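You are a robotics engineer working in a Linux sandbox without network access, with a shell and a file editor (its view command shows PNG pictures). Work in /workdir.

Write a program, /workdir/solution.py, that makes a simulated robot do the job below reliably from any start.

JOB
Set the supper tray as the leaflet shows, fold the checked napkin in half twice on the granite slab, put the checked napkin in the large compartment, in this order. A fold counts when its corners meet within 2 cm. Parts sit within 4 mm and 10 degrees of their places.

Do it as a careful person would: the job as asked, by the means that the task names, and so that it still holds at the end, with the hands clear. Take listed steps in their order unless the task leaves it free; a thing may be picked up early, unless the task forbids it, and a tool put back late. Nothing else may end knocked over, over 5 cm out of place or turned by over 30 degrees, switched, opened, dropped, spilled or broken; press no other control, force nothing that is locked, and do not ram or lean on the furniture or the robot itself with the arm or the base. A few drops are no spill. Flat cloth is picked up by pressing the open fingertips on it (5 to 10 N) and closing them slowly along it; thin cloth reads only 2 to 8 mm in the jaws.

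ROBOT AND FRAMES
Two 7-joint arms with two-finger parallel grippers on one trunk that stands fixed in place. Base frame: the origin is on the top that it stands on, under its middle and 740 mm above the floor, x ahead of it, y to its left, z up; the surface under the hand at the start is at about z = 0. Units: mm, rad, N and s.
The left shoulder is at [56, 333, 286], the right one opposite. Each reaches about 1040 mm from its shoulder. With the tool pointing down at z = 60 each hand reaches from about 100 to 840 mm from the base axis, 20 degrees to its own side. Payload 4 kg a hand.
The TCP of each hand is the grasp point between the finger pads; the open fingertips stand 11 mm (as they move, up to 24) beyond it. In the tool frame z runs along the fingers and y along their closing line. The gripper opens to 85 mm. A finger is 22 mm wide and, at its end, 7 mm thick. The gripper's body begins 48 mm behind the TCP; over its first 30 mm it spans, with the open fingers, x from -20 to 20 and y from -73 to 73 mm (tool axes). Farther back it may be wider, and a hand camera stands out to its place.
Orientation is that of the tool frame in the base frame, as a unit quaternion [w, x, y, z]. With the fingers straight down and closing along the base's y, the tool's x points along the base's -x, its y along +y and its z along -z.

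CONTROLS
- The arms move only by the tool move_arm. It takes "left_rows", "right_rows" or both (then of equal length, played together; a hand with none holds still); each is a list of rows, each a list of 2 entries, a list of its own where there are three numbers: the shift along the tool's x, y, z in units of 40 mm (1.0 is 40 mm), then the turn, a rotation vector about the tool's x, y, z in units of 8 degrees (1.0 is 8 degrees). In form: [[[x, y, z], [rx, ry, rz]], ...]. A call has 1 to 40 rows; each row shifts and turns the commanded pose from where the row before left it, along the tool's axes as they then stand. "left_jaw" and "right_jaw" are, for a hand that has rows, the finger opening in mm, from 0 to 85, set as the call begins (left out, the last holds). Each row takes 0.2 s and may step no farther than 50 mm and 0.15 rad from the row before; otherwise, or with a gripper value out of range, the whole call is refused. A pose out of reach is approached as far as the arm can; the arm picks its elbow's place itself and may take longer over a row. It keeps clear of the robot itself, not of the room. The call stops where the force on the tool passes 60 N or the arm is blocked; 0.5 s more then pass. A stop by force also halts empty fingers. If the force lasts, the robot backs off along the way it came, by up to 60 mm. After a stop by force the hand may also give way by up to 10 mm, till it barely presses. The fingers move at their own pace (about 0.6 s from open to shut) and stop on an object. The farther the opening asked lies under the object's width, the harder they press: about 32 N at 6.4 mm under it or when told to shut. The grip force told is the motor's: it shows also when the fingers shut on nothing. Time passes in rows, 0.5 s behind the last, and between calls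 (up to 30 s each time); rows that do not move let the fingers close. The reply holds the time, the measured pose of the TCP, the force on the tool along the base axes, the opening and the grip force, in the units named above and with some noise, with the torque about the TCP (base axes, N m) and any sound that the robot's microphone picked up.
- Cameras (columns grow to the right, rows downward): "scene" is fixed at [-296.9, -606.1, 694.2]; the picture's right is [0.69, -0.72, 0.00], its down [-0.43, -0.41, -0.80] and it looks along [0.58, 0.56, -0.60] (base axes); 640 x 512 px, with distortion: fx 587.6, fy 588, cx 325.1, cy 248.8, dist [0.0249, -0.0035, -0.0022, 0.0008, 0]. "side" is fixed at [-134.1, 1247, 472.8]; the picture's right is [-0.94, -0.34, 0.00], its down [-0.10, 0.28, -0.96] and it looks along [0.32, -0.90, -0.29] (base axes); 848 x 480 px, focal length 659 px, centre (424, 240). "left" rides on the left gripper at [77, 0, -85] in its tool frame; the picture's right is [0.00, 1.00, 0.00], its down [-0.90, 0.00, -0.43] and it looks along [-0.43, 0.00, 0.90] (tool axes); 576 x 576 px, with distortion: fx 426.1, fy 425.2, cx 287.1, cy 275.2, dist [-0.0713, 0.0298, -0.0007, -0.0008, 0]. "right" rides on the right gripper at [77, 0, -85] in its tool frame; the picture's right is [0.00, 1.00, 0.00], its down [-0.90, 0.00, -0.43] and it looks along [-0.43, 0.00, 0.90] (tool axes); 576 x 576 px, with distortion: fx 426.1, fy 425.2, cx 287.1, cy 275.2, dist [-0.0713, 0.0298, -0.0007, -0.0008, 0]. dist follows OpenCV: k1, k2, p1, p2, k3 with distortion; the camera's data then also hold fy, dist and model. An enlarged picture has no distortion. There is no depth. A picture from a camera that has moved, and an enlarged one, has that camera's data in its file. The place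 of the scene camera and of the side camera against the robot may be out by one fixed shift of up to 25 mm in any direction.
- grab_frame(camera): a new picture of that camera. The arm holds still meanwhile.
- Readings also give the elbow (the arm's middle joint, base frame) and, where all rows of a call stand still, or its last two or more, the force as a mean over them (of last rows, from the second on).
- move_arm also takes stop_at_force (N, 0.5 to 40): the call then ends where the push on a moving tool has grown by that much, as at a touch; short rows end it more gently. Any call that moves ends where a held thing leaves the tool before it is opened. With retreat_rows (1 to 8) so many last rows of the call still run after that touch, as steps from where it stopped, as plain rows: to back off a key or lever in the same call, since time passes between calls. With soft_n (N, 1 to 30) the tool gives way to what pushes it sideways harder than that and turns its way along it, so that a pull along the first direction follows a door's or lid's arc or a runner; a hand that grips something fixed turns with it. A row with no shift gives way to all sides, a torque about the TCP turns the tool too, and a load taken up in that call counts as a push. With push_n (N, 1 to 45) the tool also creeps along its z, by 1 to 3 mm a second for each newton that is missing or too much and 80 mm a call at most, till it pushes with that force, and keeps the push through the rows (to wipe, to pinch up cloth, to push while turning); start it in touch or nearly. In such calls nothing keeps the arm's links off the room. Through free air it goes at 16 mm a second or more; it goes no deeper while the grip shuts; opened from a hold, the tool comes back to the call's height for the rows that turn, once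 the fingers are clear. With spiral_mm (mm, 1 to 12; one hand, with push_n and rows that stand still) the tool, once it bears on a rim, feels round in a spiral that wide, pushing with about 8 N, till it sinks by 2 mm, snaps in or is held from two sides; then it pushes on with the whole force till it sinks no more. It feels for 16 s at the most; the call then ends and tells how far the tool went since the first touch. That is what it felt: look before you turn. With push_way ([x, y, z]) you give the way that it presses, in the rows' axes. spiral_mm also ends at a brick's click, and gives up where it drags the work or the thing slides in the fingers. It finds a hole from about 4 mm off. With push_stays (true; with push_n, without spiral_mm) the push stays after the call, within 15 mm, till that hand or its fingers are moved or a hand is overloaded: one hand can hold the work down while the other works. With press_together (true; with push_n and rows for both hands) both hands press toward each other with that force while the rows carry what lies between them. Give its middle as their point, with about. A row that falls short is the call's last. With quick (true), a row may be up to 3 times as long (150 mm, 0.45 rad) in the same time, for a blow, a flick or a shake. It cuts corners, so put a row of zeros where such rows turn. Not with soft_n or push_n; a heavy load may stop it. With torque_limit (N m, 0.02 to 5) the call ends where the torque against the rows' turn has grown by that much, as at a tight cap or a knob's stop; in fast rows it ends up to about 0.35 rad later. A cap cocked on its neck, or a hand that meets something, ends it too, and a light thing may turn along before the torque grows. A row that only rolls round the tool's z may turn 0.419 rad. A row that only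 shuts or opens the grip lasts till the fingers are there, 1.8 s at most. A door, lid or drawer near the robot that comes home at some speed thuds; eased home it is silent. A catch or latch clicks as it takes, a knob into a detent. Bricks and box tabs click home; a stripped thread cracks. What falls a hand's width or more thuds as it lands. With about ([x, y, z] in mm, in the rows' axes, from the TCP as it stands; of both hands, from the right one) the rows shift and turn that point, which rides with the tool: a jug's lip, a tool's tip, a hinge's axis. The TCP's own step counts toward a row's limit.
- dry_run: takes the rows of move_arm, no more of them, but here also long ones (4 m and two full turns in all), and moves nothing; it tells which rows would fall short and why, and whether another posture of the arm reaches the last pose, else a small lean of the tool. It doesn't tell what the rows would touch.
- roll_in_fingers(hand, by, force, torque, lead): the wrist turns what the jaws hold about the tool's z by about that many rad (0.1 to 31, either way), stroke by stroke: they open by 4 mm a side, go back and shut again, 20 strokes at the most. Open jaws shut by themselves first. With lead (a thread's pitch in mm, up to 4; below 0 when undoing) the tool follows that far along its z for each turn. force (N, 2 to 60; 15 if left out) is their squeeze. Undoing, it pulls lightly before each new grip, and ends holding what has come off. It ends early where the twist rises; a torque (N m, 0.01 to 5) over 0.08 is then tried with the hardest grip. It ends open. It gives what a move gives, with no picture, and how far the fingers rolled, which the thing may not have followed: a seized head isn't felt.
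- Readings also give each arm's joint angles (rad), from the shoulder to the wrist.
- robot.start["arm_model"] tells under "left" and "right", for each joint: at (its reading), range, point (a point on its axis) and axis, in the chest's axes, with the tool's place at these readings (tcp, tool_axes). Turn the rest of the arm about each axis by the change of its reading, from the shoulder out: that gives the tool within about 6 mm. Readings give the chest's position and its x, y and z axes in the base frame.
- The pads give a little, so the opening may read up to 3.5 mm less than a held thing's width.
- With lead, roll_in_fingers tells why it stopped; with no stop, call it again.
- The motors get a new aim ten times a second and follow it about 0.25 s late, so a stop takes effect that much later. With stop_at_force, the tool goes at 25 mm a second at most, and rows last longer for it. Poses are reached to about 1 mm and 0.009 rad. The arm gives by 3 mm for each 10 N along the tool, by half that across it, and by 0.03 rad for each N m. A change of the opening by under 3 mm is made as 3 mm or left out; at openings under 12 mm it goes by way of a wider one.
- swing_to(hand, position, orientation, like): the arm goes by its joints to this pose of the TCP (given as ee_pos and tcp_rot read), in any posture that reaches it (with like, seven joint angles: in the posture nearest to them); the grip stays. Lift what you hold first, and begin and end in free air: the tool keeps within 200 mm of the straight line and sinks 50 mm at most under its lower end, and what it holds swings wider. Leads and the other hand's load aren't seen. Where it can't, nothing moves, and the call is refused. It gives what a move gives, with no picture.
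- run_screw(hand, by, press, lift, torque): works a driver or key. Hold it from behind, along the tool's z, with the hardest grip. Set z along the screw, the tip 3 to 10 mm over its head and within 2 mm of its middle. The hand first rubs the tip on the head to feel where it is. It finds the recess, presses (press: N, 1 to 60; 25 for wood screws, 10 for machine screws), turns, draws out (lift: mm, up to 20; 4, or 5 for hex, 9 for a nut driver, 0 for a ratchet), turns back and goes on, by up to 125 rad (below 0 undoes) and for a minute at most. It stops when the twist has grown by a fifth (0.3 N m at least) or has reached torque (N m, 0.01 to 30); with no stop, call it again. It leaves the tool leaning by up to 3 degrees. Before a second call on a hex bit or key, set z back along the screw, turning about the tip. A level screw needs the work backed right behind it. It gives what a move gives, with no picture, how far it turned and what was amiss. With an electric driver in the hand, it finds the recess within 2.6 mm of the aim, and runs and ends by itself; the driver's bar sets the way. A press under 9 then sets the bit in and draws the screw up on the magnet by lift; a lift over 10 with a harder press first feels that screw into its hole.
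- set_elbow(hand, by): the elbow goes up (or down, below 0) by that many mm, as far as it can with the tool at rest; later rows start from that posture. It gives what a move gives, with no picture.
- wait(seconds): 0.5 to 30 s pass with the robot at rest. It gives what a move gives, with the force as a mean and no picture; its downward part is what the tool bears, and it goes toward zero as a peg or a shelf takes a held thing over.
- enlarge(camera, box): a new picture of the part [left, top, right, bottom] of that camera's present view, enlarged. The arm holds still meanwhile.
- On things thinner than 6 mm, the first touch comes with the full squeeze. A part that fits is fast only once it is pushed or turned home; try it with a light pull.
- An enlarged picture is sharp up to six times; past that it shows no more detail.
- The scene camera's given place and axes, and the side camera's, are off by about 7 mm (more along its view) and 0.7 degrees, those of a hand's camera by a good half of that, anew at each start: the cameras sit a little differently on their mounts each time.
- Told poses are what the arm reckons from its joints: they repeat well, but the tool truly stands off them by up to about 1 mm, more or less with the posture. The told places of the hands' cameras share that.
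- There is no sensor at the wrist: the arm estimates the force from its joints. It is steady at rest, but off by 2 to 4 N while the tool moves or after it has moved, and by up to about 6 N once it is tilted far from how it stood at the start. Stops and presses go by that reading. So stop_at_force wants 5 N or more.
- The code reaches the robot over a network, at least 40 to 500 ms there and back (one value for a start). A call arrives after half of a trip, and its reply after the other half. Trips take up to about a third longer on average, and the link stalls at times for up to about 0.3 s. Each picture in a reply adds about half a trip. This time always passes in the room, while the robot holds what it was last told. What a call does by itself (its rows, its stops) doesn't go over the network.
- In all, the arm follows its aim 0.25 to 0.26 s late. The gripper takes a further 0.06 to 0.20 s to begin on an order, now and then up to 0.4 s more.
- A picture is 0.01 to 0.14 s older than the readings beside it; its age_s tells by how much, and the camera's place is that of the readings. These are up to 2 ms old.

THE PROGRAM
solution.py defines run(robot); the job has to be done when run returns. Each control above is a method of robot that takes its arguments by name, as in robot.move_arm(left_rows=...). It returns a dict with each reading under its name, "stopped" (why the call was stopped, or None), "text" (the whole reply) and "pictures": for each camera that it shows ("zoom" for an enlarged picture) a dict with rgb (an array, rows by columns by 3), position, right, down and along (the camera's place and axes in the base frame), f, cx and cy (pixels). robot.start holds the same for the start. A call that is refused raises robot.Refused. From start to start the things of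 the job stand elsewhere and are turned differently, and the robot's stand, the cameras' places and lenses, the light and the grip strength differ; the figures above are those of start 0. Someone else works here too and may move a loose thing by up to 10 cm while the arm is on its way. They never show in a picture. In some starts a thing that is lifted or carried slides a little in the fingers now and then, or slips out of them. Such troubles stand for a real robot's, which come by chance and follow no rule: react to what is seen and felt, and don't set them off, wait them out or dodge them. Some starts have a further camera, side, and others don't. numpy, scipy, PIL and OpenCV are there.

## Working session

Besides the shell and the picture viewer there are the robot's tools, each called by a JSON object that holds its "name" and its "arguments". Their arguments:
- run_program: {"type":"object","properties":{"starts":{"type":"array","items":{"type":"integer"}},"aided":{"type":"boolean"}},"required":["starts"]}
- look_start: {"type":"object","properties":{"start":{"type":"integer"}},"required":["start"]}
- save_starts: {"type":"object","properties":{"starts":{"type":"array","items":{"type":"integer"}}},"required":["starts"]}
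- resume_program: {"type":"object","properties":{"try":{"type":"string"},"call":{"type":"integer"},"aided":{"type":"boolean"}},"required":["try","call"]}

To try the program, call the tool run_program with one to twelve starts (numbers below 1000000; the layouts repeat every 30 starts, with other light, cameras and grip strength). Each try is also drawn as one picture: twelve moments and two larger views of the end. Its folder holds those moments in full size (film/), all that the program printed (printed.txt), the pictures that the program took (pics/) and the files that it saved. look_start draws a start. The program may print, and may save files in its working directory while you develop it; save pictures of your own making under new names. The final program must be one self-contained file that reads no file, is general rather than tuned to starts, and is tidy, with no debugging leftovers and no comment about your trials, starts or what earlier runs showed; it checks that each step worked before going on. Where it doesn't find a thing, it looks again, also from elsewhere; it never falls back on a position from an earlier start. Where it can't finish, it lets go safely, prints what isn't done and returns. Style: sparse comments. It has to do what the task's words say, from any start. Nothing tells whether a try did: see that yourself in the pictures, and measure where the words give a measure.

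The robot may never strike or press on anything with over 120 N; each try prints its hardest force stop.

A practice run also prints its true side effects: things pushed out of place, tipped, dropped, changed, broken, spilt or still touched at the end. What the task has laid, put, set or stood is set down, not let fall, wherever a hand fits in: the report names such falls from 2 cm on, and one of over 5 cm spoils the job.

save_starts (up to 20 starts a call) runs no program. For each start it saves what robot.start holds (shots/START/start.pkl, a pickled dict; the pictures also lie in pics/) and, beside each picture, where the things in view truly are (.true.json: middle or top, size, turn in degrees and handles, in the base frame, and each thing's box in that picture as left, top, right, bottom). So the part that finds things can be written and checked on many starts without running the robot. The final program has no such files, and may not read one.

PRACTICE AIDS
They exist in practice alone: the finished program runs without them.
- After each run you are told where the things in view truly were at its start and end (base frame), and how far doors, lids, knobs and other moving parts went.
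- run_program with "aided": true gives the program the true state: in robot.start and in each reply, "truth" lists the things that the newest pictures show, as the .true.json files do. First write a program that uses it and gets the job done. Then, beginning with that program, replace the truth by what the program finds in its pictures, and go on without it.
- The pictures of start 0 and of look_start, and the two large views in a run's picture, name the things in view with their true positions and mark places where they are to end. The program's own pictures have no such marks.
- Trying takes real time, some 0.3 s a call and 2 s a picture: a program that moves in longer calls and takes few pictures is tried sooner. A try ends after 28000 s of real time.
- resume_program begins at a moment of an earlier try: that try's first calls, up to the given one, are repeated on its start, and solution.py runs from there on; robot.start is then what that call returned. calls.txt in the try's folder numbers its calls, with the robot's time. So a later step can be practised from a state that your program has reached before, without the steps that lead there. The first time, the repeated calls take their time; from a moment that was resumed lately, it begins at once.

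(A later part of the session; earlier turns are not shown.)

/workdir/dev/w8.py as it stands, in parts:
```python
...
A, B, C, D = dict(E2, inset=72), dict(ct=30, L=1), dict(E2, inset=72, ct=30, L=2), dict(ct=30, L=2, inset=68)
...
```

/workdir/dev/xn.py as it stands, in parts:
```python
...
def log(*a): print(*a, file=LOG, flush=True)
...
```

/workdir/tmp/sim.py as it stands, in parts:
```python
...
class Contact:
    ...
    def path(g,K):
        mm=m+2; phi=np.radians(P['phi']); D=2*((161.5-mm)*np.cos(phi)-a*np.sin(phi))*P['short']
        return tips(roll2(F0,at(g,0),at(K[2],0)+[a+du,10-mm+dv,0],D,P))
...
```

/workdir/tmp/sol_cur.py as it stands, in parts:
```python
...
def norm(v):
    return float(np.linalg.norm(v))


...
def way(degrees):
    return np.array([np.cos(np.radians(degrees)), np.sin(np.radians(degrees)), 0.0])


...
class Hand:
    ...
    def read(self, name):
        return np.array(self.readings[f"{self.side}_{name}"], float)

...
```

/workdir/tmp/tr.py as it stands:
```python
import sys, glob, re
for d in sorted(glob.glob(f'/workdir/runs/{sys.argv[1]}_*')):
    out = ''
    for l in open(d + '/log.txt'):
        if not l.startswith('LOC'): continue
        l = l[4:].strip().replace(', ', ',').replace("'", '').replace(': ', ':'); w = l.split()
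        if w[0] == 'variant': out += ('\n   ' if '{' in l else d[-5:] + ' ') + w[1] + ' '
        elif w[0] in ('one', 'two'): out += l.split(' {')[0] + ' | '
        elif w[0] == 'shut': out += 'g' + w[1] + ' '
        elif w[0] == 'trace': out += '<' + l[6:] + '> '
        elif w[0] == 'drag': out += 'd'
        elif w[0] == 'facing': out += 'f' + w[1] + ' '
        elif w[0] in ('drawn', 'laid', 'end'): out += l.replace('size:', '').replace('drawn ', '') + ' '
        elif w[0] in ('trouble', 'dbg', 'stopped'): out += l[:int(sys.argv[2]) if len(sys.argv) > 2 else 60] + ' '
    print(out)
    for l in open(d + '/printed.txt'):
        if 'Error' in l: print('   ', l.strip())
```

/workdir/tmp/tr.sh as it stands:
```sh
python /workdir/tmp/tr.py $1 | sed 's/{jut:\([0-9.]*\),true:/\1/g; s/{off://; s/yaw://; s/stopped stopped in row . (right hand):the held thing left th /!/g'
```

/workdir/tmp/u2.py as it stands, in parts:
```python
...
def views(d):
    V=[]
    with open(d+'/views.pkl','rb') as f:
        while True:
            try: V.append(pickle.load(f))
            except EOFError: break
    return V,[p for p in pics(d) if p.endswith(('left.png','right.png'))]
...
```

{"name": "run_program", "arguments": {"starts": [15480,15512,15553,15577,15623,15641,15668,15710,15721,15753,15784,15815], "aided": true}}

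```text
start 15480: the program ran to its end; ended at 260 s after 119 calls; force stops 0; side effects: none; picture: runs/063_start15480/film.png
truly, at the start (base frame, mm): soup cup middle [277.0, 378.0, 34.0], turned -109.0 degrees; soup cup cover middle [344.0, 318.0, 17.0], turned -93.0 degrees; salt pot middle [447.0, 454.0, 27.0], turned 125.0 degrees; pepper pot middle [530.0, 531.0, 27.0], turned -140.0 degrees; relish dish middle [460.0, 334.0, 16.0], turned -91.0 degrees; beech soup spoon middle [193.0, 418.0, 7.0], turned -59.0 degrees; checked napkin middle [371.0, -241.0, 8.0], its own corners [[209.0, -69.0, 9.0], [202.0, -392.0, 9.0], [525.0, -406.0, 9.0], [532.0, -82.0, 9.0]], 100% lying open; granite slab top [371.0, -240.0, 8.0], turned -91.0 degrees; large compartment top [301.0, 161.0, 6.0], turned -91.0 degrees; empanada middle [422.0, 624.0, 23.0], turned -88.0 degrees; leaflet middle [646.0, 176.0, 133.0], turned -91.0 degrees; supper tray middle [357.0, 130.0, 9.0], turned -91.0 degrees; empanada middle [340.0, 626.0, 23.0], turned -97.0 degrees; walnut board middle [340.0, 626.0, 6.0], turned -91.0 degrees; empanada middle [258.0, 627.0, 23.0], turned -86.0 degrees
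truly, at the end (base frame, mm): soup cup middle [277.0, 378.0, 34.0], turned -109.0 degrees; soup cup cover middle [344.0, 318.0, 17.0], turned -93.0 degrees; salt pot middle [447.0, 454.0, 27.0], turned 125.0 degrees; pepper pot middle [530.0, 531.0, 27.0], turned -140.0 degrees; relish dish middle [460.0, 334.0, 16.0], turned -91.0 degrees; beech soup spoon middle [193.0, 418.0, 7.0], turned -59.0 degrees; checked napkin middle [387.0, -339.0, 11.0], its own corners [[461.0, -254.0, 10.0], [467.0, -267.0, 10.0], [466.0, -262.0, 10.0], [459.0, -262.0, 9.0]], 28% lying open; granite slab top [371.0, -240.0, 8.0], turned -91.0 degrees; large compartment top [301.0, 161.0, 6.0], turned -91.0 degrees

start 15512: the program ran to its end; ended at 196 s after 92 calls; force stops 0; side effects: none; picture: runs/063_start15512/film.png
truly, at the start (base frame, mm): soup cup middle [270.0, 428.0, 34.0], turned -118.0 degrees; soup cup cover middle [388.0, 401.0, 17.0], turned -88.0 degrees; salt pot middle [488.0, 572.0, 27.0], turned 119.0 degrees; pepper pot middle [584.0, 579.0, 27.0], turned -162.0 degrees; relish dish middle [500.0, 486.0, 16.0], turned -52.0 degrees; beech soup spoon middle [170.0, 454.0, 7.0], turned -52.0 degrees; checked napkin middle [371.0, -170.0, 8.0], its own corners [[209.0, 2.0, 9.0], [202.0, -322.0, 9.0], [525.0, -335.0, 9.0], [532.0, -12.0, 9.0]], 100% lying open; granite slab top [371.0, -169.0, 8.0], turned -91.0 degrees; large compartment top [301.0, 232.0, 6.0], turned -91.0 degrees; leaflet middle [646.0, 247.0, 133.0], turned -91.0 degrees; supper tray middle [357.0, 201.0, 9.0], turned -91.0 degrees; empanada middle [422.0, 695.0, 23.0], turned -88.0 degrees; empanada middle [340.0, 696.0, 23.0], turned -97.0 degrees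; walnut board middle [340.0, 696.0, 6.0], turned -91.0 degrees; empanada middle [258.0, 698.0, 23.0], turned -86.0 degrees
truly, at the end (base frame, mm): soup cup middle [270.0, 428.0, 34.0], turned -118.0 degrees; soup cup cover middle [388.0, 401.0, 17.0], turned -88.0 degrees; salt pot middle [488.0, 572.0, 27.0], turned 119.0 degrees; pepper pot middle [584.0, 579.0, 27.0], turned -162.0 degrees; relish dish middle [500.0, 486.0, 16.0], turned -52.0 degrees; beech soup spoon middle [170.0, 454.0, 7.0], turned -52.0 degrees; checked napkin middle [387.0, -288.0, 17.0], its own corners [[465.0, -328.0, 30.0], [457.0, -333.0, 31.0], [456.0, -331.0, 30.0], [451.0, -330.0, 24.0]], 21% lying open; granite slab top [371.0, -169.0, 8.0], turned -91.0 degrees; large compartment top [301.0, 232.0, 6.0], turned -91.0 degrees; empanada middle [258.0, 698.0, 23.0], turned -86.0 degrees

start 15553: the program ran to its end; ended at 193 s after 85 calls; force stops 0; side effects: none; picture: runs/063_start15553/film.png
truly, at the start (base frame, mm): soup cup middle [270.0, 349.0, 34.0], turned -82.0 degrees; soup cup cover middle [416.0, 380.0, 17.0], turned -92.0 degrees; salt pot middle [472.0, 497.0, 27.0], turned 49.0 degrees; pepper pot middle [510.0, 434.0, 27.0], turned -59.0 degrees; relish dish middle [536.0, 542.0, 16.0], turned -54.0 degrees; beech soup spoon middle [328.0, 483.0, 7.0], turned -88.0 degrees; checked napkin middle [407.0, -205.0, 8.0], its own corners [[244.0, -33.0, 9.0], [237.0, -357.0, 9.0], [560.0, -370.0, 9.0], [567.0, -47.0, 9.0]], 100% lying open; granite slab top [406.0, -205.0, 8.0], turned -91.0 degrees; large compartment top [336.0, 197.0, 6.0], turned -91.0 degrees; empanada middle [457.0, 660.0, 23.0], turned -88.0 degrees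; empanada middle [375.0, 661.0, 23.0], turned -97.0 degrees; walnut board middle [375.0, 661.0, 6.0], turned -91.0 degrees; supper tray middle [392.0, 166.0, 9.0], turned -91.0 degrees; empanada middle [293.0, 662.0, 23.0], turned -86.0 degrees; leaflet middle [682.0, 233.0, 133.0], turned -91.0 degrees; white pizza box inner wall middle [387.0, 799.0, 2.0], turned to 0.0 degrees (shut 90.0, open 0.0)
truly, at the end (base frame, mm): soup cup middle [270.0, 349.0, 34.0], turned -82.0 degrees; soup cup cover middle [416.0, 380.0, 17.0], turned -92.0 degrees; salt pot middle [472.0, 497.0, 27.0], turned 49.0 degrees; pepper pot middle [510.0, 434.0, 27.0], turned -59.0 degrees; relish dish middle [536.0, 542.0, 16.0], turned -54.0 degrees; beech soup spoon middle [328.0, 483.0, 7.0], turned -88.0 degrees; checked napkin middle [409.0, -327.0, 16.0], its own corners [[487.0, -246.0, 9.0], [490.0, -261.0, 9.0], [499.0, -281.0, 9.0], [476.0, -305.0, 9.0]], 24% lying open; granite slab top [406.0, -205.0, 8.0], turned -91.0 degrees; large compartment top [336.0, 197.0, 6.0], turned -91.0 degrees
truly, parts that move: white pizza box inner wall turns from 90 (shut) to 0 (open) degrees: 0 at the start, 0 to 0 on the way, 0 at the end

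start 15577: the program ran to its end; ended at 209 s after 87 calls; force stops 0; side effects: none; picture: runs/063_start15577/film.png
truly, at the start (base frame, mm): soup cup middle [195.0, 393.0, 34.0], turned -91.0 degrees; soup cup cover middle [359.0, 448.0, 17.0], turned -61.0 degrees; salt pot middle [471.0, 526.0, 27.0], turned -104.0 degrees; pepper pot middle [545.0, 609.0, 27.0], turned -119.0 degrees; relish dish middle [511.0, 457.0, 16.0], turned -95.0 degrees; beech soup spoon middle [264.0, 553.0, 7.0], turned -97.0 degrees; checked napkin middle [407.0, -135.0, 8.0], its own corners [[244.0, 37.0, 9.0], [237.0, -286.0, 9.0], [560.0, -300.0, 9.0], [567.0, 24.0, 9.0]], 100% lying open; granite slab top [406.0, -134.0, 8.0], turned -91.0 degrees; large compartment top [336.0, 267.0, 6.0], turned -91.0 degrees; empanada middle [457.0, 730.0, 23.0], turned -88.0 degrees; empanada middle [375.0, 732.0, 23.0], turned -97.0 degrees; walnut board middle [375.0, 732.0, 6.0], turned -91.0 degrees; empanada middle [293.0, 733.0, 23.0], turned -86.0 degrees; supper tray middle [392.0, 236.0, 9.0], turned -91.0 degrees; white pizza box inner wall middle [387.0, 870.0, 2.0], turned to 0.0 degrees (shut 90.0, open 0.0); white pizza box wall top middle [388.0, 897.0, 2.0], turned to -0.0 degrees (shut 90.0, open 0.0)
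truly, at the end (base frame, mm): soup cup middle [195.0, 393.0, 34.0], turned -91.0 degrees; soup cup cover middle [359.0, 448.0, 17.0], turned -61.0 degrees; salt pot middle [471.0, 526.0, 27.0], turned -104.0 degrees; pepper pot middle [545.0, 609.0, 27.0], turned -119.0 degrees; relish dish middle [511.0, 457.0, 16.0], turned -95.0 degrees; beech soup spoon middle [264.0, 553.0, 7.0], turned -97.0 degrees; checked napkin middle [403.0, -266.0, 13.0], its own corners [[486.0, -256.0, 13.0], [473.0, -255.0, 16.0], [477.0, -354.0, 1.0], [469.0, -356.0, 1.0]], 27% lying open; granite slab top [406.0, -134.0, 8.0], turned -91.0 degrees; large compartment top [336.0, 267.0, 6.0], turned -91.0 degrees
truly, parts that move: white pizza box inner wall turns from 90 (shut) to 0 (open) degrees: 0 at the start, 0 to 0 on the way, 0 at the end; white pizza box wall top turns from 90 (shut) to 0 (open) degrees: -0 at the start, -0 to -0 on the way, -0 at the end

start 15623: the program ran to its end; ended at 312 s after 148 calls; force stops 0; side effects: none; picture: runs/063_start15623/film.png
truly, at the start (base frame, mm): soup cup middle [100.0, 68.0, 34.0], turned -82.0 degrees; soup cup cover middle [263.0, 34.0, 17.0], turned -61.0 degrees; salt pot middle [514.0, 137.0, 27.0], turned 87.0 degrees; pepper pot middle [450.0, 173.0, 27.0], turned 61.0 degrees; relish dish middle [419.0, 83.0, 16.0], turned -73.0 degrees; beech soup spoon middle [273.0, 144.0, 7.0], turned -67.0 degrees; checked napkin middle [371.0, -524.0, 8.0], its own corners [[209.0, -352.0, 9.0], [202.0, -675.0, 9.0], [525.0, -689.0, 9.0], [532.0, -365.0, 9.0]], 100% lying open; granite slab top [371.0, -523.0, 8.0], turned -91.0 degrees; large compartment top [301.0, -122.0, 6.0],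 turned -91.0 degrees; supper tray middle [357.0, -152.0, 9.0], turned -91.0 degrees; leaflet middle [646.0, -107.0, 133.0], turned -91.0 degrees
truly, at the end (base frame, mm): soup cup middle [100.0, 68.0, 34.0], turned -82.0 degrees; soup cup cover middle [263.0, 34.0, 17.0], turned -61.0 degrees; salt pot middle [514.0, 137.0, 27.0], turned 87.0 degrees; pepper pot middle [450.0, 173.0, 27.0], turned 61.0 degrees; relish dish middle [419.0, 83.0, 16.0], turned -73.0 degrees; beech soup spoon middle [273.0, 144.0, 7.0], turned -67.0 degrees; checked napkin middle [293.0, -132.0, 11.0], its own corners [[364.0, -40.0, 7.0], [367.0, -55.0, 7.0], [379.0, -64.0, 8.0], [370.0, -72.0, 7.0]], 28% lying open; granite slab top [371.0, -523.0, 8.0], turned -91.0 degrees; large compartment top [301.0, -122.0, 6.0], turned -91.0 degrees; supper tray middle [357.0, -153.0, 9.0], turned -91.0 degrees; leaflet middle [646.0, -107.0, 133.0], turned -91.0 degrees
truly, parts that move: white pizza box left back ear turns from 90 (shut) to 0 (open) degrees: 0 at the start, 0 to 0 on the way, 0 at the end; white pizza box left side turns from 90 (shut) to 0 (open) degrees: 0 at the start, 0 to 0 on the way, 0 at the end

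start 15641: the program ran to its end; ended at 224 s after 91 calls; force stops 0; side effects: none; picture: runs/063_start15641/film.png
truly, at the start (base frame, mm): soup cup middle [253.0, 339.0, 34.0], turned -119.0 degrees; soup cup cover middle [339.0, 319.0, 17.0], turned -109.0 degrees; salt pot middle [505.0, 434.0, 27.0], turned -8.0 degrees; pepper pot middle [489.0, 507.0, 27.0], turned -145.0 degrees; relish dish middle [418.0, 375.0, 16.0], turned -66.0 degrees; beech soup spoon middle [153.0, 444.0, 7.0], turned -118.0 degrees; checked napkin middle [371.0, -241.0, 8.0], its own corners [[209.0, -69.0, 9.0], [202.0, -392.0, 9.0], [525.0, -406.0, 9.0], [532.0, -82.0, 9.0]], 100% lying open; granite slab top [371.0, -240.0, 8.0], turned -91.0 degrees; large compartment top [301.0, 161.0, 6.0], turned -91.0 degrees; leaflet middle [646.0, 176.0, 133.0], turned -91.0 degrees; supper tray middle [357.0, 130.0, 9.0], turned -91.0 degrees; empanada middle [422.0, 624.0, 23.0], turned -88.0 degrees
truly, at the end (base frame, mm): soup cup middle [253.0, 339.0, 34.0], turned -119.0 degrees; soup cup cover middle [339.0, 319.0, 17.0], turned -109.0 degrees; salt pot middle [505.0, 434.0, 27.0], turned -8.0 degrees; pepper pot middle [489.0, 507.0, 27.0], turned -145.0 degrees; relish dish middle [418.0, 375.0, 16.0], turned -66.0 degrees; beech soup spoon middle [153.0, 444.0, 7.0], turned -118.0 degrees; checked napkin middle [393.0, -370.0, 16.0], its own corners [[481.0, -391.0, 12.0], [469.0, -400.0, 11.0], [472.0, -409.0, 9.0], [406.0, -444.0, 8.0]], 18% lying open; granite slab top [371.0, -240.0, 8.0], turned -91.0 degrees; large compartment top [301.0, 161.0, 6.0], turned -91.0 degrees
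truly, parts that move: white pizza box left front ear turns from 90 (shut) to 0 (open) degrees: -0 at the start, -0 to -0 on the way, -0 at the end

start 15668: the program ran to its end; ended at 296 s after 119 calls; force stops 0; side effects: none; picture: runs/063_start15668/film.png
truly, at the start (base frame, mm): soup cup middle [174.0, 412.0, 34.0], turned -91.0 degrees; soup cup cover middle [348.0, 394.0, 17.0], turned -99.0 degrees; salt pot middle [452.0, 499.0, 27.0], turned -144.0 degrees; pepper pot middle [536.0, 554.0, 27.0], turned -92.0 degrees; relish dish middle [460.0, 404.0, 16.0], turned -91.0 degrees; beech soup spoon middle [333.0, 525.0, 7.0], turned -67.0 degrees; checked napkin middle [371.0, -170.0, 8.0], its own corners [[209.0, 2.0, 9.0], [202.0, -322.0, 9.0], [525.0, -335.0, 9.0], [532.0, -12.0, 9.0]], 100% lying open; granite slab top [371.0, -169.0, 8.0], turned -91.0 degrees; large compartment top [301.0, 232.0, 6.0], turned -91.0 degrees; empanada middle [422.0, 695.0, 23.0], turned -88.0 degrees; empanada middle [340.0, 696.0, 23.0], turned -97.0 degrees; walnut board middle [340.0, 696.0, 6.0], turned -91.0 degrees; empanada middle [258.0, 698.0, 23.0], turned -86.0 degrees; supper tray middle [357.0, 201.0, 9.0], turned -91.0 degrees; white pizza box inner wall middle [352.0, 834.0, 2.0], turned to 0.0 degrees (shut 90.0, open 0.0); white pizza box right front ear middle [468.0, 885.0, 2.0], turned to -0.0 degrees (shut 90.0, open 0.0)
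truly, at the end (base frame, mm): soup cup middle [174.0, 412.0, 34.0], turned -91.0 degrees; soup cup cover middle [348.0, 394.0, 17.0], turned -99.0 degrees; salt pot middle [452.0, 499.0, 27.0], turned -144.0 degrees; pepper pot middle [536.0, 554.0, 27.0], turned -92.0 degrees; relish dish middle [460.0, 404.0, 16.0], turned -91.0 degrees; beech soup spoon middle [333.0, 525.0, 7.0], turned -67.0 degrees; checked napkin middle [381.0, -319.0, 15.0], its own corners [[459.0, -241.0, 9.0], [461.0, -260.0, 14.0], [462.0, -262.0, 14.0], [441.0, -287.0, 9.0]], 26% lying open; granite slab top [371.0, -169.0, 8.0], turned -91.0 degrees; large compartment top [301.0, 232.0, 6.0], turned -91.0 degrees; empanada middle [258.0, 698.0, 23.0], turned -86.0 degrees
truly, parts that move: white pizza box inner wall turns from 90 (shut) to 0 (open) degrees: 0 at the start, 0 to 0 on the way, 0 at the end; white pizza box right front ear turns from 90 (shut) to 0 (open) degrees: -0 at the start, -0 to -0 on the way, -0 at the end

start 15710: the program ran to its end; ended at 365 s after 177 calls; force stops 0; side effects: none; picture: runs/063_start15710/film.png
truly, at the start (base frame, mm): soup cup middle [174.0, 371.0, 34.0], turned -120.0 degrees; soup cup cover middle [350.0, 382.0, 17.0], turned -114.0 degrees; salt pot middle [532.0, 478.0, 27.0], turned -162.0 degrees; pepper pot middle [555.0, 573.0, 27.0], turned -180.0 degrees; relish dish middle [481.0, 415.0, 16.0], turned -60.0 degrees; beech soup spoon middle [251.0, 483.0, 7.0], turned -98.0 degrees; checked napkin middle [407.0, -205.0, 8.0], its own corners [[244.0, -33.0, 9.0], [237.0, -357.0, 9.0], [560.0, -370.0, 9.0], [567.0, -47.0, 9.0]], 100% lying open; granite slab top [406.0, -205.0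, 8.0], turned -91.0 degrees; large compartment top [336.0, 197.0, 6.0], turned -91.0 degrees; leaflet middle [682.0, 211.0, 133.0], turned -91.0 degrees; supper tray middle [392.0, 166.0, 9.0], turned -91.0 degrees; empanada middle [457.0, 660.0, 23.0], turned -88.0 degrees; empanada middle [375.0, 661.0, 23.0], turned -97.0 degrees; walnut board middle [375.0, 661.0, 6.0], turned -91.0 degrees; empanada middle [293.0, 662.0, 23.0], turned -86.0 degrees
truly, at the end (base frame, mm): soup cup middle [174.0, 371.0, 34.0], turned -120.0 degrees; soup cup cover middle [350.0, 382.0, 17.0], turned -114.0 degrees; salt pot middle [532.0, 478.0, 27.0], turned -162.0 degrees; pepper pot middle [555.0, 573.0, 27.0], turned -180.0 degrees; relish dish middle [481.0, 415.0, 16.0], turned -60.0 degrees; beech soup spoon middle [251.0, 483.0, 7.0], turned -98.0 degrees; checked napkin middle [427.0, -310.0, 11.0], its own corners [[507.0, -382.0, 10.0], [496.0, -392.0, 9.0], [495.0, -394.0, 9.0], [480.0, -375.0, 9.0]], 27% lying open; granite slab top [406.0, -205.0, 8.0], turned -91.0 degrees; large compartment top [336.0, 197.0, 6.0], turned -91.0 degrees

start 15721: the program ran to its end; ended at 269 s after 125 calls; force stops 0; side effects: none; picture: runs/063_start15721/film.png
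truly, at the start (base frame, mm): soup cup middle [119.0, -215.0, 34.0], turned -61.0 degrees; soup cup cover middle [304.0, -238.0, 17.0], turned -103.0 degrees; salt pot middle [503.0, -54.0, 27.0], turned 155.0 degrees; pepper pot middle [505.0, -152.0, 27.0], turned -71.0 degrees; relish dish middle [434.0, -202.0, 16.0], turned -82.0 degrees; beech soup spoon middle [233.0, -122.0, 7.0], turned -121.0 degrees; checked napkin middle [371.0, -806.0, 8.0], its own corners [[209.0, -634.0, 9.0], [202.0, -958.0, 9.0], [525.0, -972.0, 9.0], [532.0, -648.0, 9.0]], 100% lying open; granite slab top [371.0, -806.0, 8.0], turned -91.0 degrees; large compartment top [301.0, -404.0, 6.0], turned -91.0 degrees; supper tray middle [357.0, -435.0, 9.0], turned -91.0 degrees; empanada middle [422.0, 59.0, 23.0], turned -88.0 degrees; empanada middle [340.0, 60.0, 23.0], turned -97.0 degrees; walnut board middle [340.0, 60.0, 6.0], turned -91.0 degrees; empanada middle [258.0, 61.0, 23.0], turned -86.0 degrees; leaflet middle [646.0, -390.0, 133.0], turned -91.0 degrees; white pizza box inner wall middle [352.0, 198.0, 2.0], turned to 0.0 degrees (shut 90.0, open 0.0)
truly, at the end (base frame, mm): soup cup middle [119.0, -215.0, 34.0], turned -61.0 degrees; soup cup cover middle [304.0, -238.0, 17.0], turned -103.0 degrees; salt pot middle [503.0, -54.0, 27.0], turned 155.0 degrees; pepper pot middle [505.0, -152.0, 27.0], turned -71.0 degrees; relish dish middle [434.0, -202.0, 16.0], turned -82.0 degrees; beech soup spoon middle [233.0, -122.0, 7.0], turned -121.0 degrees; checked napkin middle [279.0, -730.0, 13.0], its own corners [[361.0, -655.0, 9.0], [358.0, -653.0, 9.0], [365.0, -666.0, 10.0], [347.0, -653.0, 9.0]], 27% lying open; granite slab top [371.0, -806.0,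 8.0], turned -91.0 degrees; large compartment top [301.0, -404.0, 6.0], turned -91.0 degrees
truly, parts that move: white pizza box inner wall turns from 90 (shut) to 0 (open) degrees: 0 at the start, 0 to 0 on the way, 0 at the end

start 15753: the program ran to its end; ended at 189 s after 91 calls; force stops 0; side effects: none; picture: runs/063_start15753/film.png
truly, at the start (base frame, mm): soup cup middle [98.0, -72.0, 34.0], turned -141.0 degrees; soup cup cover middle [260.0, -11.0, 17.0], turned -125.0 degrees; salt pot middle [429.0, 120.0, 27.0], turned 133.0 degrees; pepper pot middle [475.0, 150.0, 27.0], turned -144.0 degrees; relish dish middle [401.0, -43.0, 16.0], turned -117.0 degrees; beech soup spoon middle [228.0, 78.0, 7.0], turned -80.0 degrees; checked napkin middle [371.0, -594.0, 8.0], its own corners [[209.0, -422.0, 9.0], [202.0, -746.0, 9.0], [525.0, -759.0, 9.0], [532.0, -436.0, 9.0]], 100% lying open; granite slab top [371.0, -593.0, 8.0], turned -91.0 degrees; large compartment top [301.0, -192.0, 6.0], turned -91.0 degrees; supper tray middle [357.0, -223.0, 9.0], turned -91.0 degrees; leaflet middle [646.0, -178.0, 133.0], turned -91.0 degrees
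truly, at the end (base frame, mm): soup cup middle [98.0, -72.0, 34.0], turned -141.0 degrees; soup cup cover middle [260.0, -11.0, 17.0], turned -125.0 degrees; salt pot middle [429.0, 120.0, 27.0], turned 133.0 degrees; pepper pot middle [475.0, 150.0, 27.0], turned -144.0 degrees; relish dish middle [401.0, -43.0, 16.0], turned -117.0 degrees; beech soup spoon middle [228.0, 78.0, 7.0], turned -80.0 degrees; checked napkin middle [238.0, -669.0, 16.0], its own corners [[225.0, -586.0, 26.0], [229.0, -604.0, 44.0], [264.0, -596.0, 16.0], [206.0, -592.0, 37.0]], 22% lying open; granite slab top [371.0, -593.0, 8.0], turned -91.0 degrees; large compartment top [301.0, -192.0, 6.0], turned -91.0 degrees

start 15784: the program ran to its end; ended at 188 s after 84 calls; force stops 0; side effects: none; picture: runs/063_start15784/film.png
truly, at the start (base frame, mm): soup cup middle [143.0, 6.0, 34.0], turned -72.0 degrees; soup cup cover middle [373.0, -22.0, 17.0], turned -105.0 degrees; salt pot middle [442.0, 121.0, 27.0], turned -176.0 degrees; pepper pot middle [480.0, 65.0, 27.0], turned 71.0 degrees; relish dish middle [505.0, 169.0, 16.0], turned 58.0 degrees; beech soup spoon middle [283.0, 100.0, 7.0], turned -77.0 degrees; checked napkin middle [371.0, -594.0, 8.0], its own corners [[209.0, -422.0, 9.0], [202.0, -746.0, 9.0], [525.0, -759.0, 9.0], [532.0, -436.0, 9.0]], 100% lying open; granite slab top [371.0, -593.0, 8.0], turned -91.0 degrees; large compartment top [301.0, -192.0, 6.0], turned -91.0 degrees; leaflet middle [646.0, -178.0, 133.0], turned -91.0 degrees; supper tray middle [357.0, -223.0, 9.0], turned -91.0 degrees; empanada middle [422.0, 271.0, 23.0], turned -88.0 degrees
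truly, at the end (base frame, mm): soup cup middle [143.0, 6.0, 34.0], turned -72.0 degrees; soup cup cover middle [373.0, -22.0, 17.0], turned -105.0 degrees; salt pot middle [442.0, 121.0, 27.0], turned -176.0 degrees; pepper pot middle [480.0, 65.0, 27.0], turned 71.0 degrees; relish dish middle [505.0, 169.0, 16.0], turned 58.0 degrees; beech soup spoon middle [283.0, 100.0, 7.0], turned -77.0 degrees; checked napkin middle [250.0, -669.0, 17.0], its own corners [[313.0, -579.0, 9.0], [314.0, -583.0, 9.0], [319.0, -587.0, 10.0], [311.0, -648.0, 9.0]], 24% lying open; granite slab top [371.0, -593.0, 8.0], turned -91.0 degrees; large compartment top [301.0, -192.0, 6.0], turned -91.0 degrees
truly, parts that move: white pizza box back wall turns from 90 (shut) to 0 (open) degrees: -0 at the start, -0 to -0 on the way, -0 at the end; white pizza box lid turns from 90 (shut) to 0 (open) degrees: 0 at the start, 0 to 0 on the way, 0 at the end; white pizza box left side turns from 90 (shut) to 0 (open) degrees: 0 at the start, 0 to 0 on the way, 0 at the end; white pizza box lid flap turns from 90 (shut) to 0 (open) degrees: 0 at the start, 0 to 0 on the way, 0 at the end; white pizza box right back ear turns from 90 (shut) to 0 (open) degrees: 0 at the start, 0 to 0 on the way, 0 at the end; white pizza box right lid wing turns from 90 (shut) to 0 (open) degrees: 0 at the start, 0 to 0 on the way, 0 at the end

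start 15815: the program ran to its end; ended at 233 s after 104 calls; force stops 0; side effects: none; picture: runs/063_start15815/film.png
truly, at the start (base frame, mm): soup cup middle [110.0, -59.0, 34.0], turned 23.0 degrees; soup cup cover middle [252.0, 16.0, 17.0], turned -70.0 degrees; salt pot middle [445.0, 111.0, 27.0], turned 111.0 degrees; pepper pot middle [484.0, 57.0, 27.0], turned -123.0 degrees; relish dish middle [511.0, 169.0, 16.0], turned 139.0 degrees; beech soup spoon middle [249.0, 84.0, 7.0], turned -122.0 degrees; checked napkin middle [371.0, -594.0, 8.0], its own corners [[209.0, -422.0, 9.0], [202.0, -746.0, 9.0], [525.0, -759.0, 9.0], [532.0, -436.0, 9.0]], 100% lying open; granite slab top [371.0, -593.0, 8.0], turned -91.0 degrees; large compartment top [301.0, -192.0, 6.0], turned -91.0 degrees; supper tray middle [357.0, -223.0, 9.0], turned -91.0 degrees; leaflet middle [646.0, -178.0, 133.0], turned -91.0 degrees; empanada middle [422.0, 271.0, 23.0], turned -88.0 degrees; empanada middle [340.0, 272.0, 23.0], turned -97.0 degrees; walnut board middle [340.0, 272.0, 6.0], turned -91.0 degrees; empanada middle [258.0, 273.0, 23.0], turned -86.0 degrees
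truly, at the end (base frame, mm): soup cup middle [110.0, -59.0, 34.0], turned 23.0 degrees; soup cup cover middle [252.0, 16.0, 17.0], turned -70.0 degrees; salt pot middle [445.0, 111.0, 27.0], turned 111.0 degrees; pepper pot middle [484.0, 57.0, 27.0], turned -123.0 degrees; relish dish middle [511.0, 169.0, 16.0], turned 139.0 degrees; beech soup spoon middle [249.0, 84.0, 7.0], turned -122.0 degrees; checked napkin middle [278.0, -664.0, 16.0], its own corners [[183.0, -590.0, 9.0], [190.0, -604.0, 17.0], [204.0, -592.0, 14.0], [249.0, -698.0, 9.0]], 28% lying open; granite slab top [371.0, -593.0, 8.0], turned -91.0 degrees; large compartment top [301.0, -192.0, 6.0], turned -91.0 degrees
truly, parts that move: white pizza box left back ear turns from 90 (shut) to 0 (open) degrees: 0 at the start, 0 to 0 on the way, 0 at the end
```

```bash
cd /workdir; bash tmp/tr.sh 063 | sed 's/one.*two/two/' | cut -c1-200; python tmp/tagm.py 063 12 160 zoom
```

```text
15480 0 g1.8 two [0,5] [-3,-2] [-9,-2] sp 11 t31 | 
   {edge:2,jut:14,inset:72} [-6,1] [1,-3] [0,-9] sp 12 t31 {jut:13.7} f-91 g2.4 [-11,4] [-4,1] [-4,-5] sp 12 t29 {jut:15.3} f-91 g2.4 [-12,5] [-6,3] [-6,-4] sp 13 t29 {jut:12.1} f-91 g2.4 trouble no g
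15512 2 g1.7 two [3,6] [-4,0] [-9,2] sp 13 t33 | 
   {ct:30,L:1} [-2,-5] [6,0] [11,-2] sp 13 t33 {jut:12.3} f-90 g3.1 laid [-5,-8] [-3,-9] [-2,-14] sp 14 t44 [36,-6],-6,[120,163],FLAP:1} 
15553 13 g1.7 two [1,7] [2,8] [-1,15] sp 15 t32 | 
   {edge:2,jut:14,inset:72,ct:30,L:2} [-7,2] [-9,3] [-16,0] sp 16 t33 {jut:11.9} f-90 g3.2 laid [-15,3] [-35,12] [-59,-11] sp 60 t49 [38,-1],2,[159,147]} 
15577 7 g1.6 two [1,7] [-3,0] [-3,9] sp 9 t35 | 
   {ct:30,L:2,inset:68} [-1,-6] [4,0] [3,-8] sp 9 t37 {jut:12.0} f-91 g2.9 laid [1,-13] [-98,-8] [-100,-16] sp 101 t40 [48,-4],0,[158,156]} 
15623 23 g1.7 two [-1,7] [5,8] [-1,12] sp 12 t31 | 
   {edge:2,jut:14,inset:72} [-6,0] [-7,5] [-11,0] sp 11 t29 {jut:14.2} f-91 g8.9 [-8,2] [-9,7] [-14,2] sp 14 t30 {jut:16.2} f-91 g2.9 laid [-7,0] [-9,6] [-12,-4] sp 13 t38 [16,-7],1,[161,159]} 
   {edge:2,jut:14,inset:72} [-7,1] [-9,6] [-11,-4] sp 12 t30 {jut:13.9} f-91 g2.9 laid [-15,4] [-18,7] [-33,5] sp 33 t32 [22,-4],-3,[163,158]} 
   {edge:2,jut:14,inset:72} [-15,4] [-17,8] [-33,5] sp 33 t30 {jut:14.2} f-90 g2.9 laid [-15,3] [-24,15] [-32,6] sp 33 t37 [11,-9],0,[164,159]} 
15641 11 g1.5 two [0,6] [2,3] [-2,9] sp 9 t31 | 
   {ct:30,L:1} [-1,-7] [-3,-4] [2,-10] sp 10 t31 {jut:14.0} f-91 g3.2 laid [-9,-12] [-18,-9] [-54,-74] sp 92 t53 [45,-2],5,[162,104],FLAP:1} 
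15668 8 g1.5 two [0,5] [-2,0] [-9,-2] sp 11 t33 | 
   {edge:2,jut:14,inset:72,ct:30,L:2} [-6,0] [-1,-3] [0,-9] sp 11 t34 {jut:13.7} f-91 g2.3 [-11,4] [-9,3] [-8,-4] sp 12 t32 {jut:18.0} f-91 g2.7 laid [-7,-1] [-9,2] [-38,-21] sp 43 t48 [42,0],-5,[157,
   {edge:2,jut:14,inset:72,ct:30,L:2} [-12,1] [-15,4] [-45,-16] sp 48 t34 {jut:12.9} f-91 g2.7 laid [-19,3] [-21,4] [-46,-17] sp 49 t37 [64,0],-1,[152,156],FLAP:1} 
15710 20 g1.5 two [0,6] [-2,4] [-7,8] sp 11 t33 | !
   {ct:30,L:2,inset:68} [1,-5] [2,-3] [7,-7] sp 10 t33 {jut:11.5} f-91 g2.9 laid [1,-4] [-4,-5] [-5,-8] sp 9 t46 [29,5],4,[157,153]} 
   {ct:30,L:2,inset:68} [-2,-4] [-7,-4] [-4,-8] sp 9 t28 {jut:12.9} f-91 g3.2 laid [-24,-8] [-29,-11] [-10,-38] sp 39 t38 [33,5],4,[158,152]} 
   {ct:30,L:2,inset:68} [-18,-9] [-20,-10] [-2,-36] sp 36 t34 {jut:12.5} f-91 g9.7 [-12,-8] [-12,-9] [5,-31] sp 32 t29 {jut:13.7} f-91 g3.6 [-9,-9] [-10,-11] [8,-26] sp 27 t28 {jut:8.5} f-91 g4.0 trou
15721 1 g1.5 two [10,6] [5,-3] [6,11] sp 14 t40 | 
   {edge:2,jut:14,inset:72} [-6,11] [3,6] [-11,7] sp 14 t38 {jut:14.1} f179 g2.4 [-6,12] [1,8] [-14,9] sp 17 t34 {jut:17.0} f179 g2.4 ![-7,12] [-1,8] [-16,10] sp 19 t33 {jut:12.9} f179 g2.4 trouble no
15753 3 g1.6 two [-1,5] [-3,-14] [-4,-9] sp 19 t40 | 
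   {ct:30,L:1} [0,-6] [4,13] [5,9] sp 19 t38 {jut:10.7} f180 g2.7 laid [-35,-8] [-39,10] [-58,4] sp 58 t51 [47,12],6,[122,159],FLAP:1} 
15784 4 g1.6 two [5,5] [0,-5] [0,5] sp 11 t40 | 
   {edge:2,jut:14,inset:72,ct:30,L:2} [-6,5] [5,0] [-5,0] sp 12 t37 {jut:13.4} f179 g2.8 laid [-5,4] [-6,8] [-7,-61] sp 69 t49 [36,9],3,[149,161]} 
15815 5 g1.4 two [2,8] [2,-12] [1,-6] sp 20 t49 | 
   {ct:30,L:2,inset:68} [-5,-11] [-3,10] [-3,4] sp 21 t37 {jut:12.7} f179 g3.2 laid [-9,-10] [-6,7] [-31,-12] sp 33 t36 [26,4],7,[157,161]} 
   {ct:30,L:2,inset:68} [-12,-8] [-12,8] [-27,-1] sp 27 t34 {jut:13.5} f179 g2.9 laid [-14,-12] [-21,2] [47,-105] sp 127 t40 [7,9],8,[169,159]} 
```

View /workdir/tmp/m1.png

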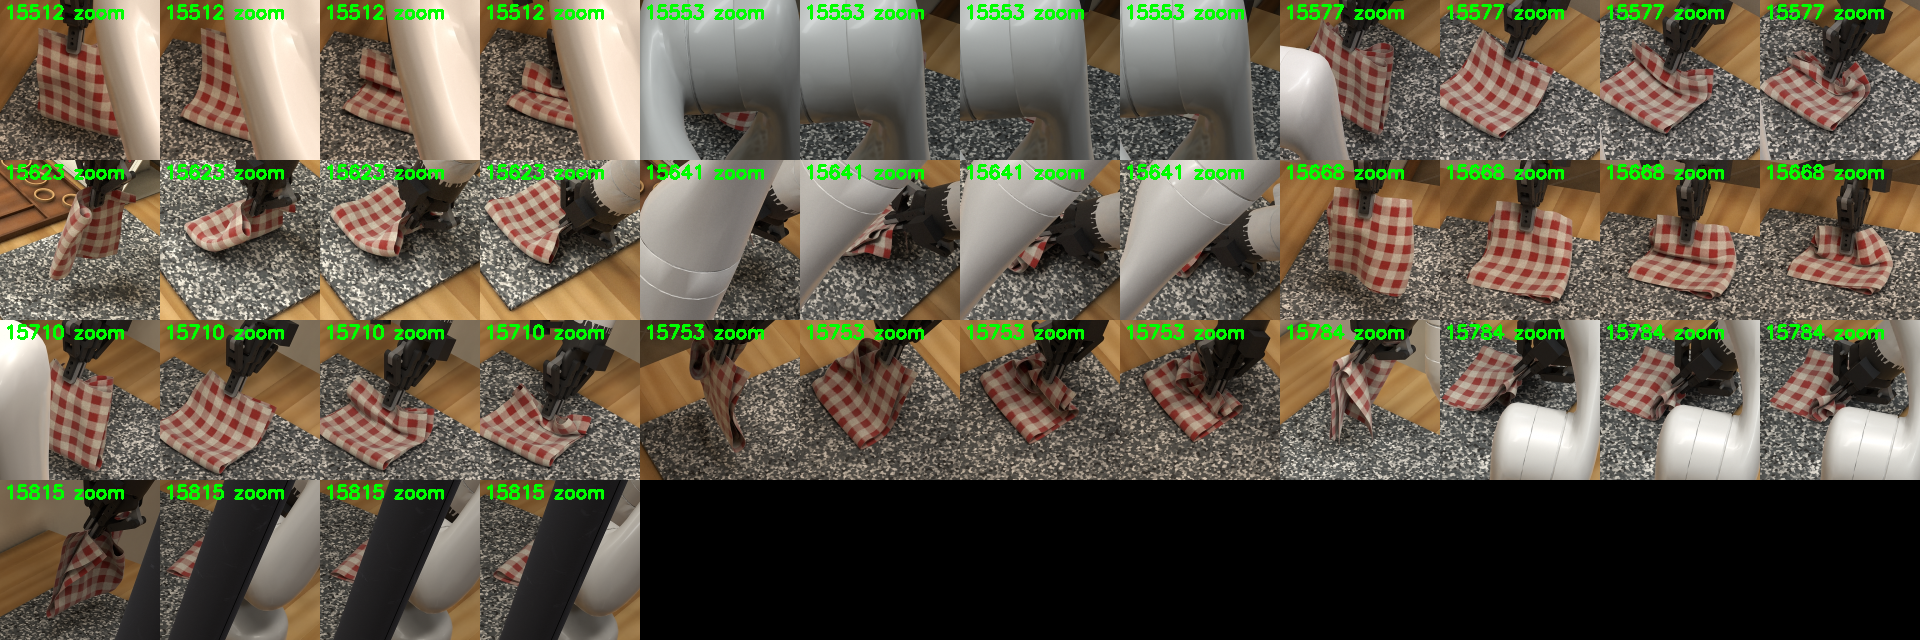

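```bash
cd /workdir; for r in 054 055 056 057; do grep -h -E "LOC (variant|trace|laid|shut|drawn)" runs/${r}_*/log.txt | cut -c5-200 | sed "s/, /,/g; s/'//g" | tr '\n' '|' | sed 's/|variant {/\n {/g'; echo; done; python - <<'E'
import sys; sys.path.insert(0,'/workdir/tmp')
from u2 import *
import re
# state of the four corners at the last look before the final scoop
for r in ('061','062'):
  for d in sorted(glob.glob('/workdir/runs/%s_*'%r)):
    V,P=views(d); i=[k for k,v in enumerate(V) if v['tag']=='end'][0]; t=V[i-1]['truth']['checked napkin']; C=np.array(t['own_corners']); e=np.array(V[i]['truth']['checked napkin']['own_corners'])
    sl=[x['truth']['granite slab']['top'] for x in V if 'granite slab' in x['truth']][0]; front=sl[1]<-550; inw=S.way(-1 if front else 89); asd=S.way(89 if front else -1)
    rim=np.array(sl)-193*inw; sp=max(np.linalg.norm(a-b) for a in e for b in e)
    g=re.findall(r'LOC shut ([\d.]+)',open(d+'/log.txt').read())[-1]
    print(d[-5:],'F' if front else 'O','jut',((rim-C)@inw).round().astype(int),'aside',((C-C[0])@asd).round().astype(int),'z',C[:,2].astype(int),'g',g,'-> sp %d'%sp)
E
```

```text
variant 13
 {inset: 68,zoom: [4,7]}|drawn [-1,-7] [-2,-2] [4,-3] sp 7 t30 {jut: 15.2}|shut 3.6|
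variant 13
 {edge: 4,inset: 45,zoom: [4,7]}|drawn [6,-1] [2,-3] [3,2] sp 6 t30 {jut: 15.5}|shut 2.9|
variant 13
 {inset: 68,zoom: [4,7]}|drawn [-1,-7] [-3,-2] [3,-3] sp 7 t30 {jut: 15.9}|shut 3.6|trace 1/5/8/3 7/7/29/11 4/9/41/4 3/8/48/3 4/7/44/4 6/7/35/2 10/6/39/3 7/13/9/7 5/10/16/4 3/10/11/5 3/8/13/6|laid [-6,-9] [-19,-12] [-13,-14] sp 22 t27 {off: [-7,-13],size: [161,164]}
 {inset: 68,ct: -25,L: 2,zoom: [4,7]}|drawn [-4,-10] [-16,-15] [-10,-16] sp 22 t26 {jut: 16.2}|shut 2.9|trace 4/8/11/5 2/8/14/3 15/18/39/30 21/22/42/33 17/18/39/36 17/20/35/33 20/22/33/33 10/12/23/21 1/6/14/17 7/11/39/22 11/11/46/21|laid [-5,-14] [-23,-22] [-25,-30] sp 39 t32 {off: [-11,-12],size: [163,167]}|
variant 13
 {edge: 4,inset: 45,zoom: [4,7]}|drawn [7,-1] [2,-4] [3,2] sp 7 t30 {jut: 15.5}|shut 2.9|trace 2/4/10/41 4/2/9/42 2/3/7/43 2/3/8/42 2/3/8/43 2/3/8/42 2/3/7/42 2/3/7/42 2/3/7/42 3/2/9/41 2/5/9/38|laid [6,-2] [3,-3] [6,13] sp 16 t27 {off: [1,-5],size: [162,158]}
 {edge: 4,inset: 58,zoom: [4,7]}|drawn [6,-2] [3,-3] [5,6] sp 9 t31 {jut: 16.6}|shut 10.4|drawn [6,-3] [1,-2] [3,5] sp 9 t30 {jut: 19.8}|shut 4.0|trace 3/2/12/6 5/3/13/5 3/2/13/4 3/2/13/5 3/2/13/4 3/2/13/5 3/2/13/5 4/2/13/5 4/2/13/5 4/2/13/5 3/2/15/5|laid [5,-4] [5,-2] [15,7] sp 17 t31 {off: [8,-12],size: [155,161]}
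 {edge: 4,inset: 50,ct: -20,L: 2,zoom: [4,7]}|drawn [5,-6] [5,-6] [18,13] sp 23 t31 {jut: 15.4}|shut 4.0|trace 6/9/12/16 4/9/12/16 6/9/16/14 7/11/16/14 7/10/16/14 7/10/15/14 6/10/15/14 7/10/16/15 6/10/16/14 6/10/13/15 6/11/13/15|laid [5,-4] [3,-3] [14,13] sp 19 t32 {off: [0,-17],size: [154,159]}|
14769 F jut [20 15 13 16] aside [ 0 -4 -3 -9] z [ 8 10 11  8] g 2.8 -> sp 15
14802 F jut [20 17  8 17] aside [ 0  1  4 -8] z [ 6  8 12  6] g 2.7 -> sp 20
14843 O jut [11 19 10  4] aside [ 0 -5  2 -4] z [20 15  9  9] g 3.2 -> sp 14
14865 O jut [13  9 15  9] aside [ 0 -4 -8 -8] z [11 10 10  9] g 2.7 -> sp 10
14890 O jut [10  6 13  6] aside [ 0 -4 -7 -5] z [11 10  9  9] g 2.9 -> sp 10
14930 O jut [11 16 10  5] aside [ 0 -7 -7 -7] z [12 10  9  9] g 2.7 -> sp 11
14947 O jut [ 6  8 11  7] aside [  0  -5  -5 -12] z [10 10  9  9] g 2.8 -> sp 16
14984 F jut [15 16  5 10] aside [  0  -6  -4 -14] z [ 9 10 11  8] g 2.8 -> sp 18
15022 F jut [18 13 10 15] aside [  0  -9  -7 -10] z [ 8 10 11  7] g 2.8 -> sp 16
15048 O jut [11 13 15 11] aside [  0  -6  -9 -17] z [9 9 9 8] g 3.2 -> sp 18
15086 F jut [14 15  7 11] aside [  0   0   1 -13] z [ 8  9 11  8] g 3.0 -> sp 16
15107 O jut [11  8 14  8] aside [  0  -5  -9 -10] z [11 10 10  9] g 2.7 -> sp 11
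15143 O jut [16 16  7 -2] aside [0 0 3 7] z [10  9  9  9] g 2.9 -> sp 18
15150 O jut [13 15  3 -4] aside [ 0  4 13  8] z [13  9  9  9] g 3.2 -> sp 19
15191 O jut [14 17 10  5] aside [ 0 -4 -5 -7] z [12 10  9  9] g 3.2 -> sp 13
15225 O jut [14 16 10  4] aside [ 0 -5 -3 -3] z [11 10  9  9] g 2.9 -> sp 10
15258 O jut [14 13 12  6] aside [ 0 -3 -6 -9] z [11 10  9  9] g 2.9 -> sp 13
15289 O jut [14 12 16  9] aside [ 0 -6 -6 -5] z [11 11  9  8] g 3.1 -> sp 97
15321 O jut [14 17 15 12] aside [  0  -6  -3 -12] z [10 10  9  8] g 2.8 -> sp 102
15332 O jut [10 14 14 11] aside [  0  -8  -6 -15] z [10 10  9  8] g 3.2 -> sp 17
15368 O jut [14 18  7  2] aside [ 0 -2  2 -2] z [14  9 10  9] g 3.1 -> sp 16
15403 O jut [ 6  7 12  5] aside [ 0 -6 -4 -6] z [11 11  9  9] g 2.8 -> sp 137
15440 O jut [10  9 12  5] aside [ 0 -7 -5 -6] z [11 11  9  9] g 2.9 -> sp 11
15457 O jut [ 8  7 11  8] aside [ 0 -1  4 -5] z [11 10  9  9] g 3.2 -> sp 96
```

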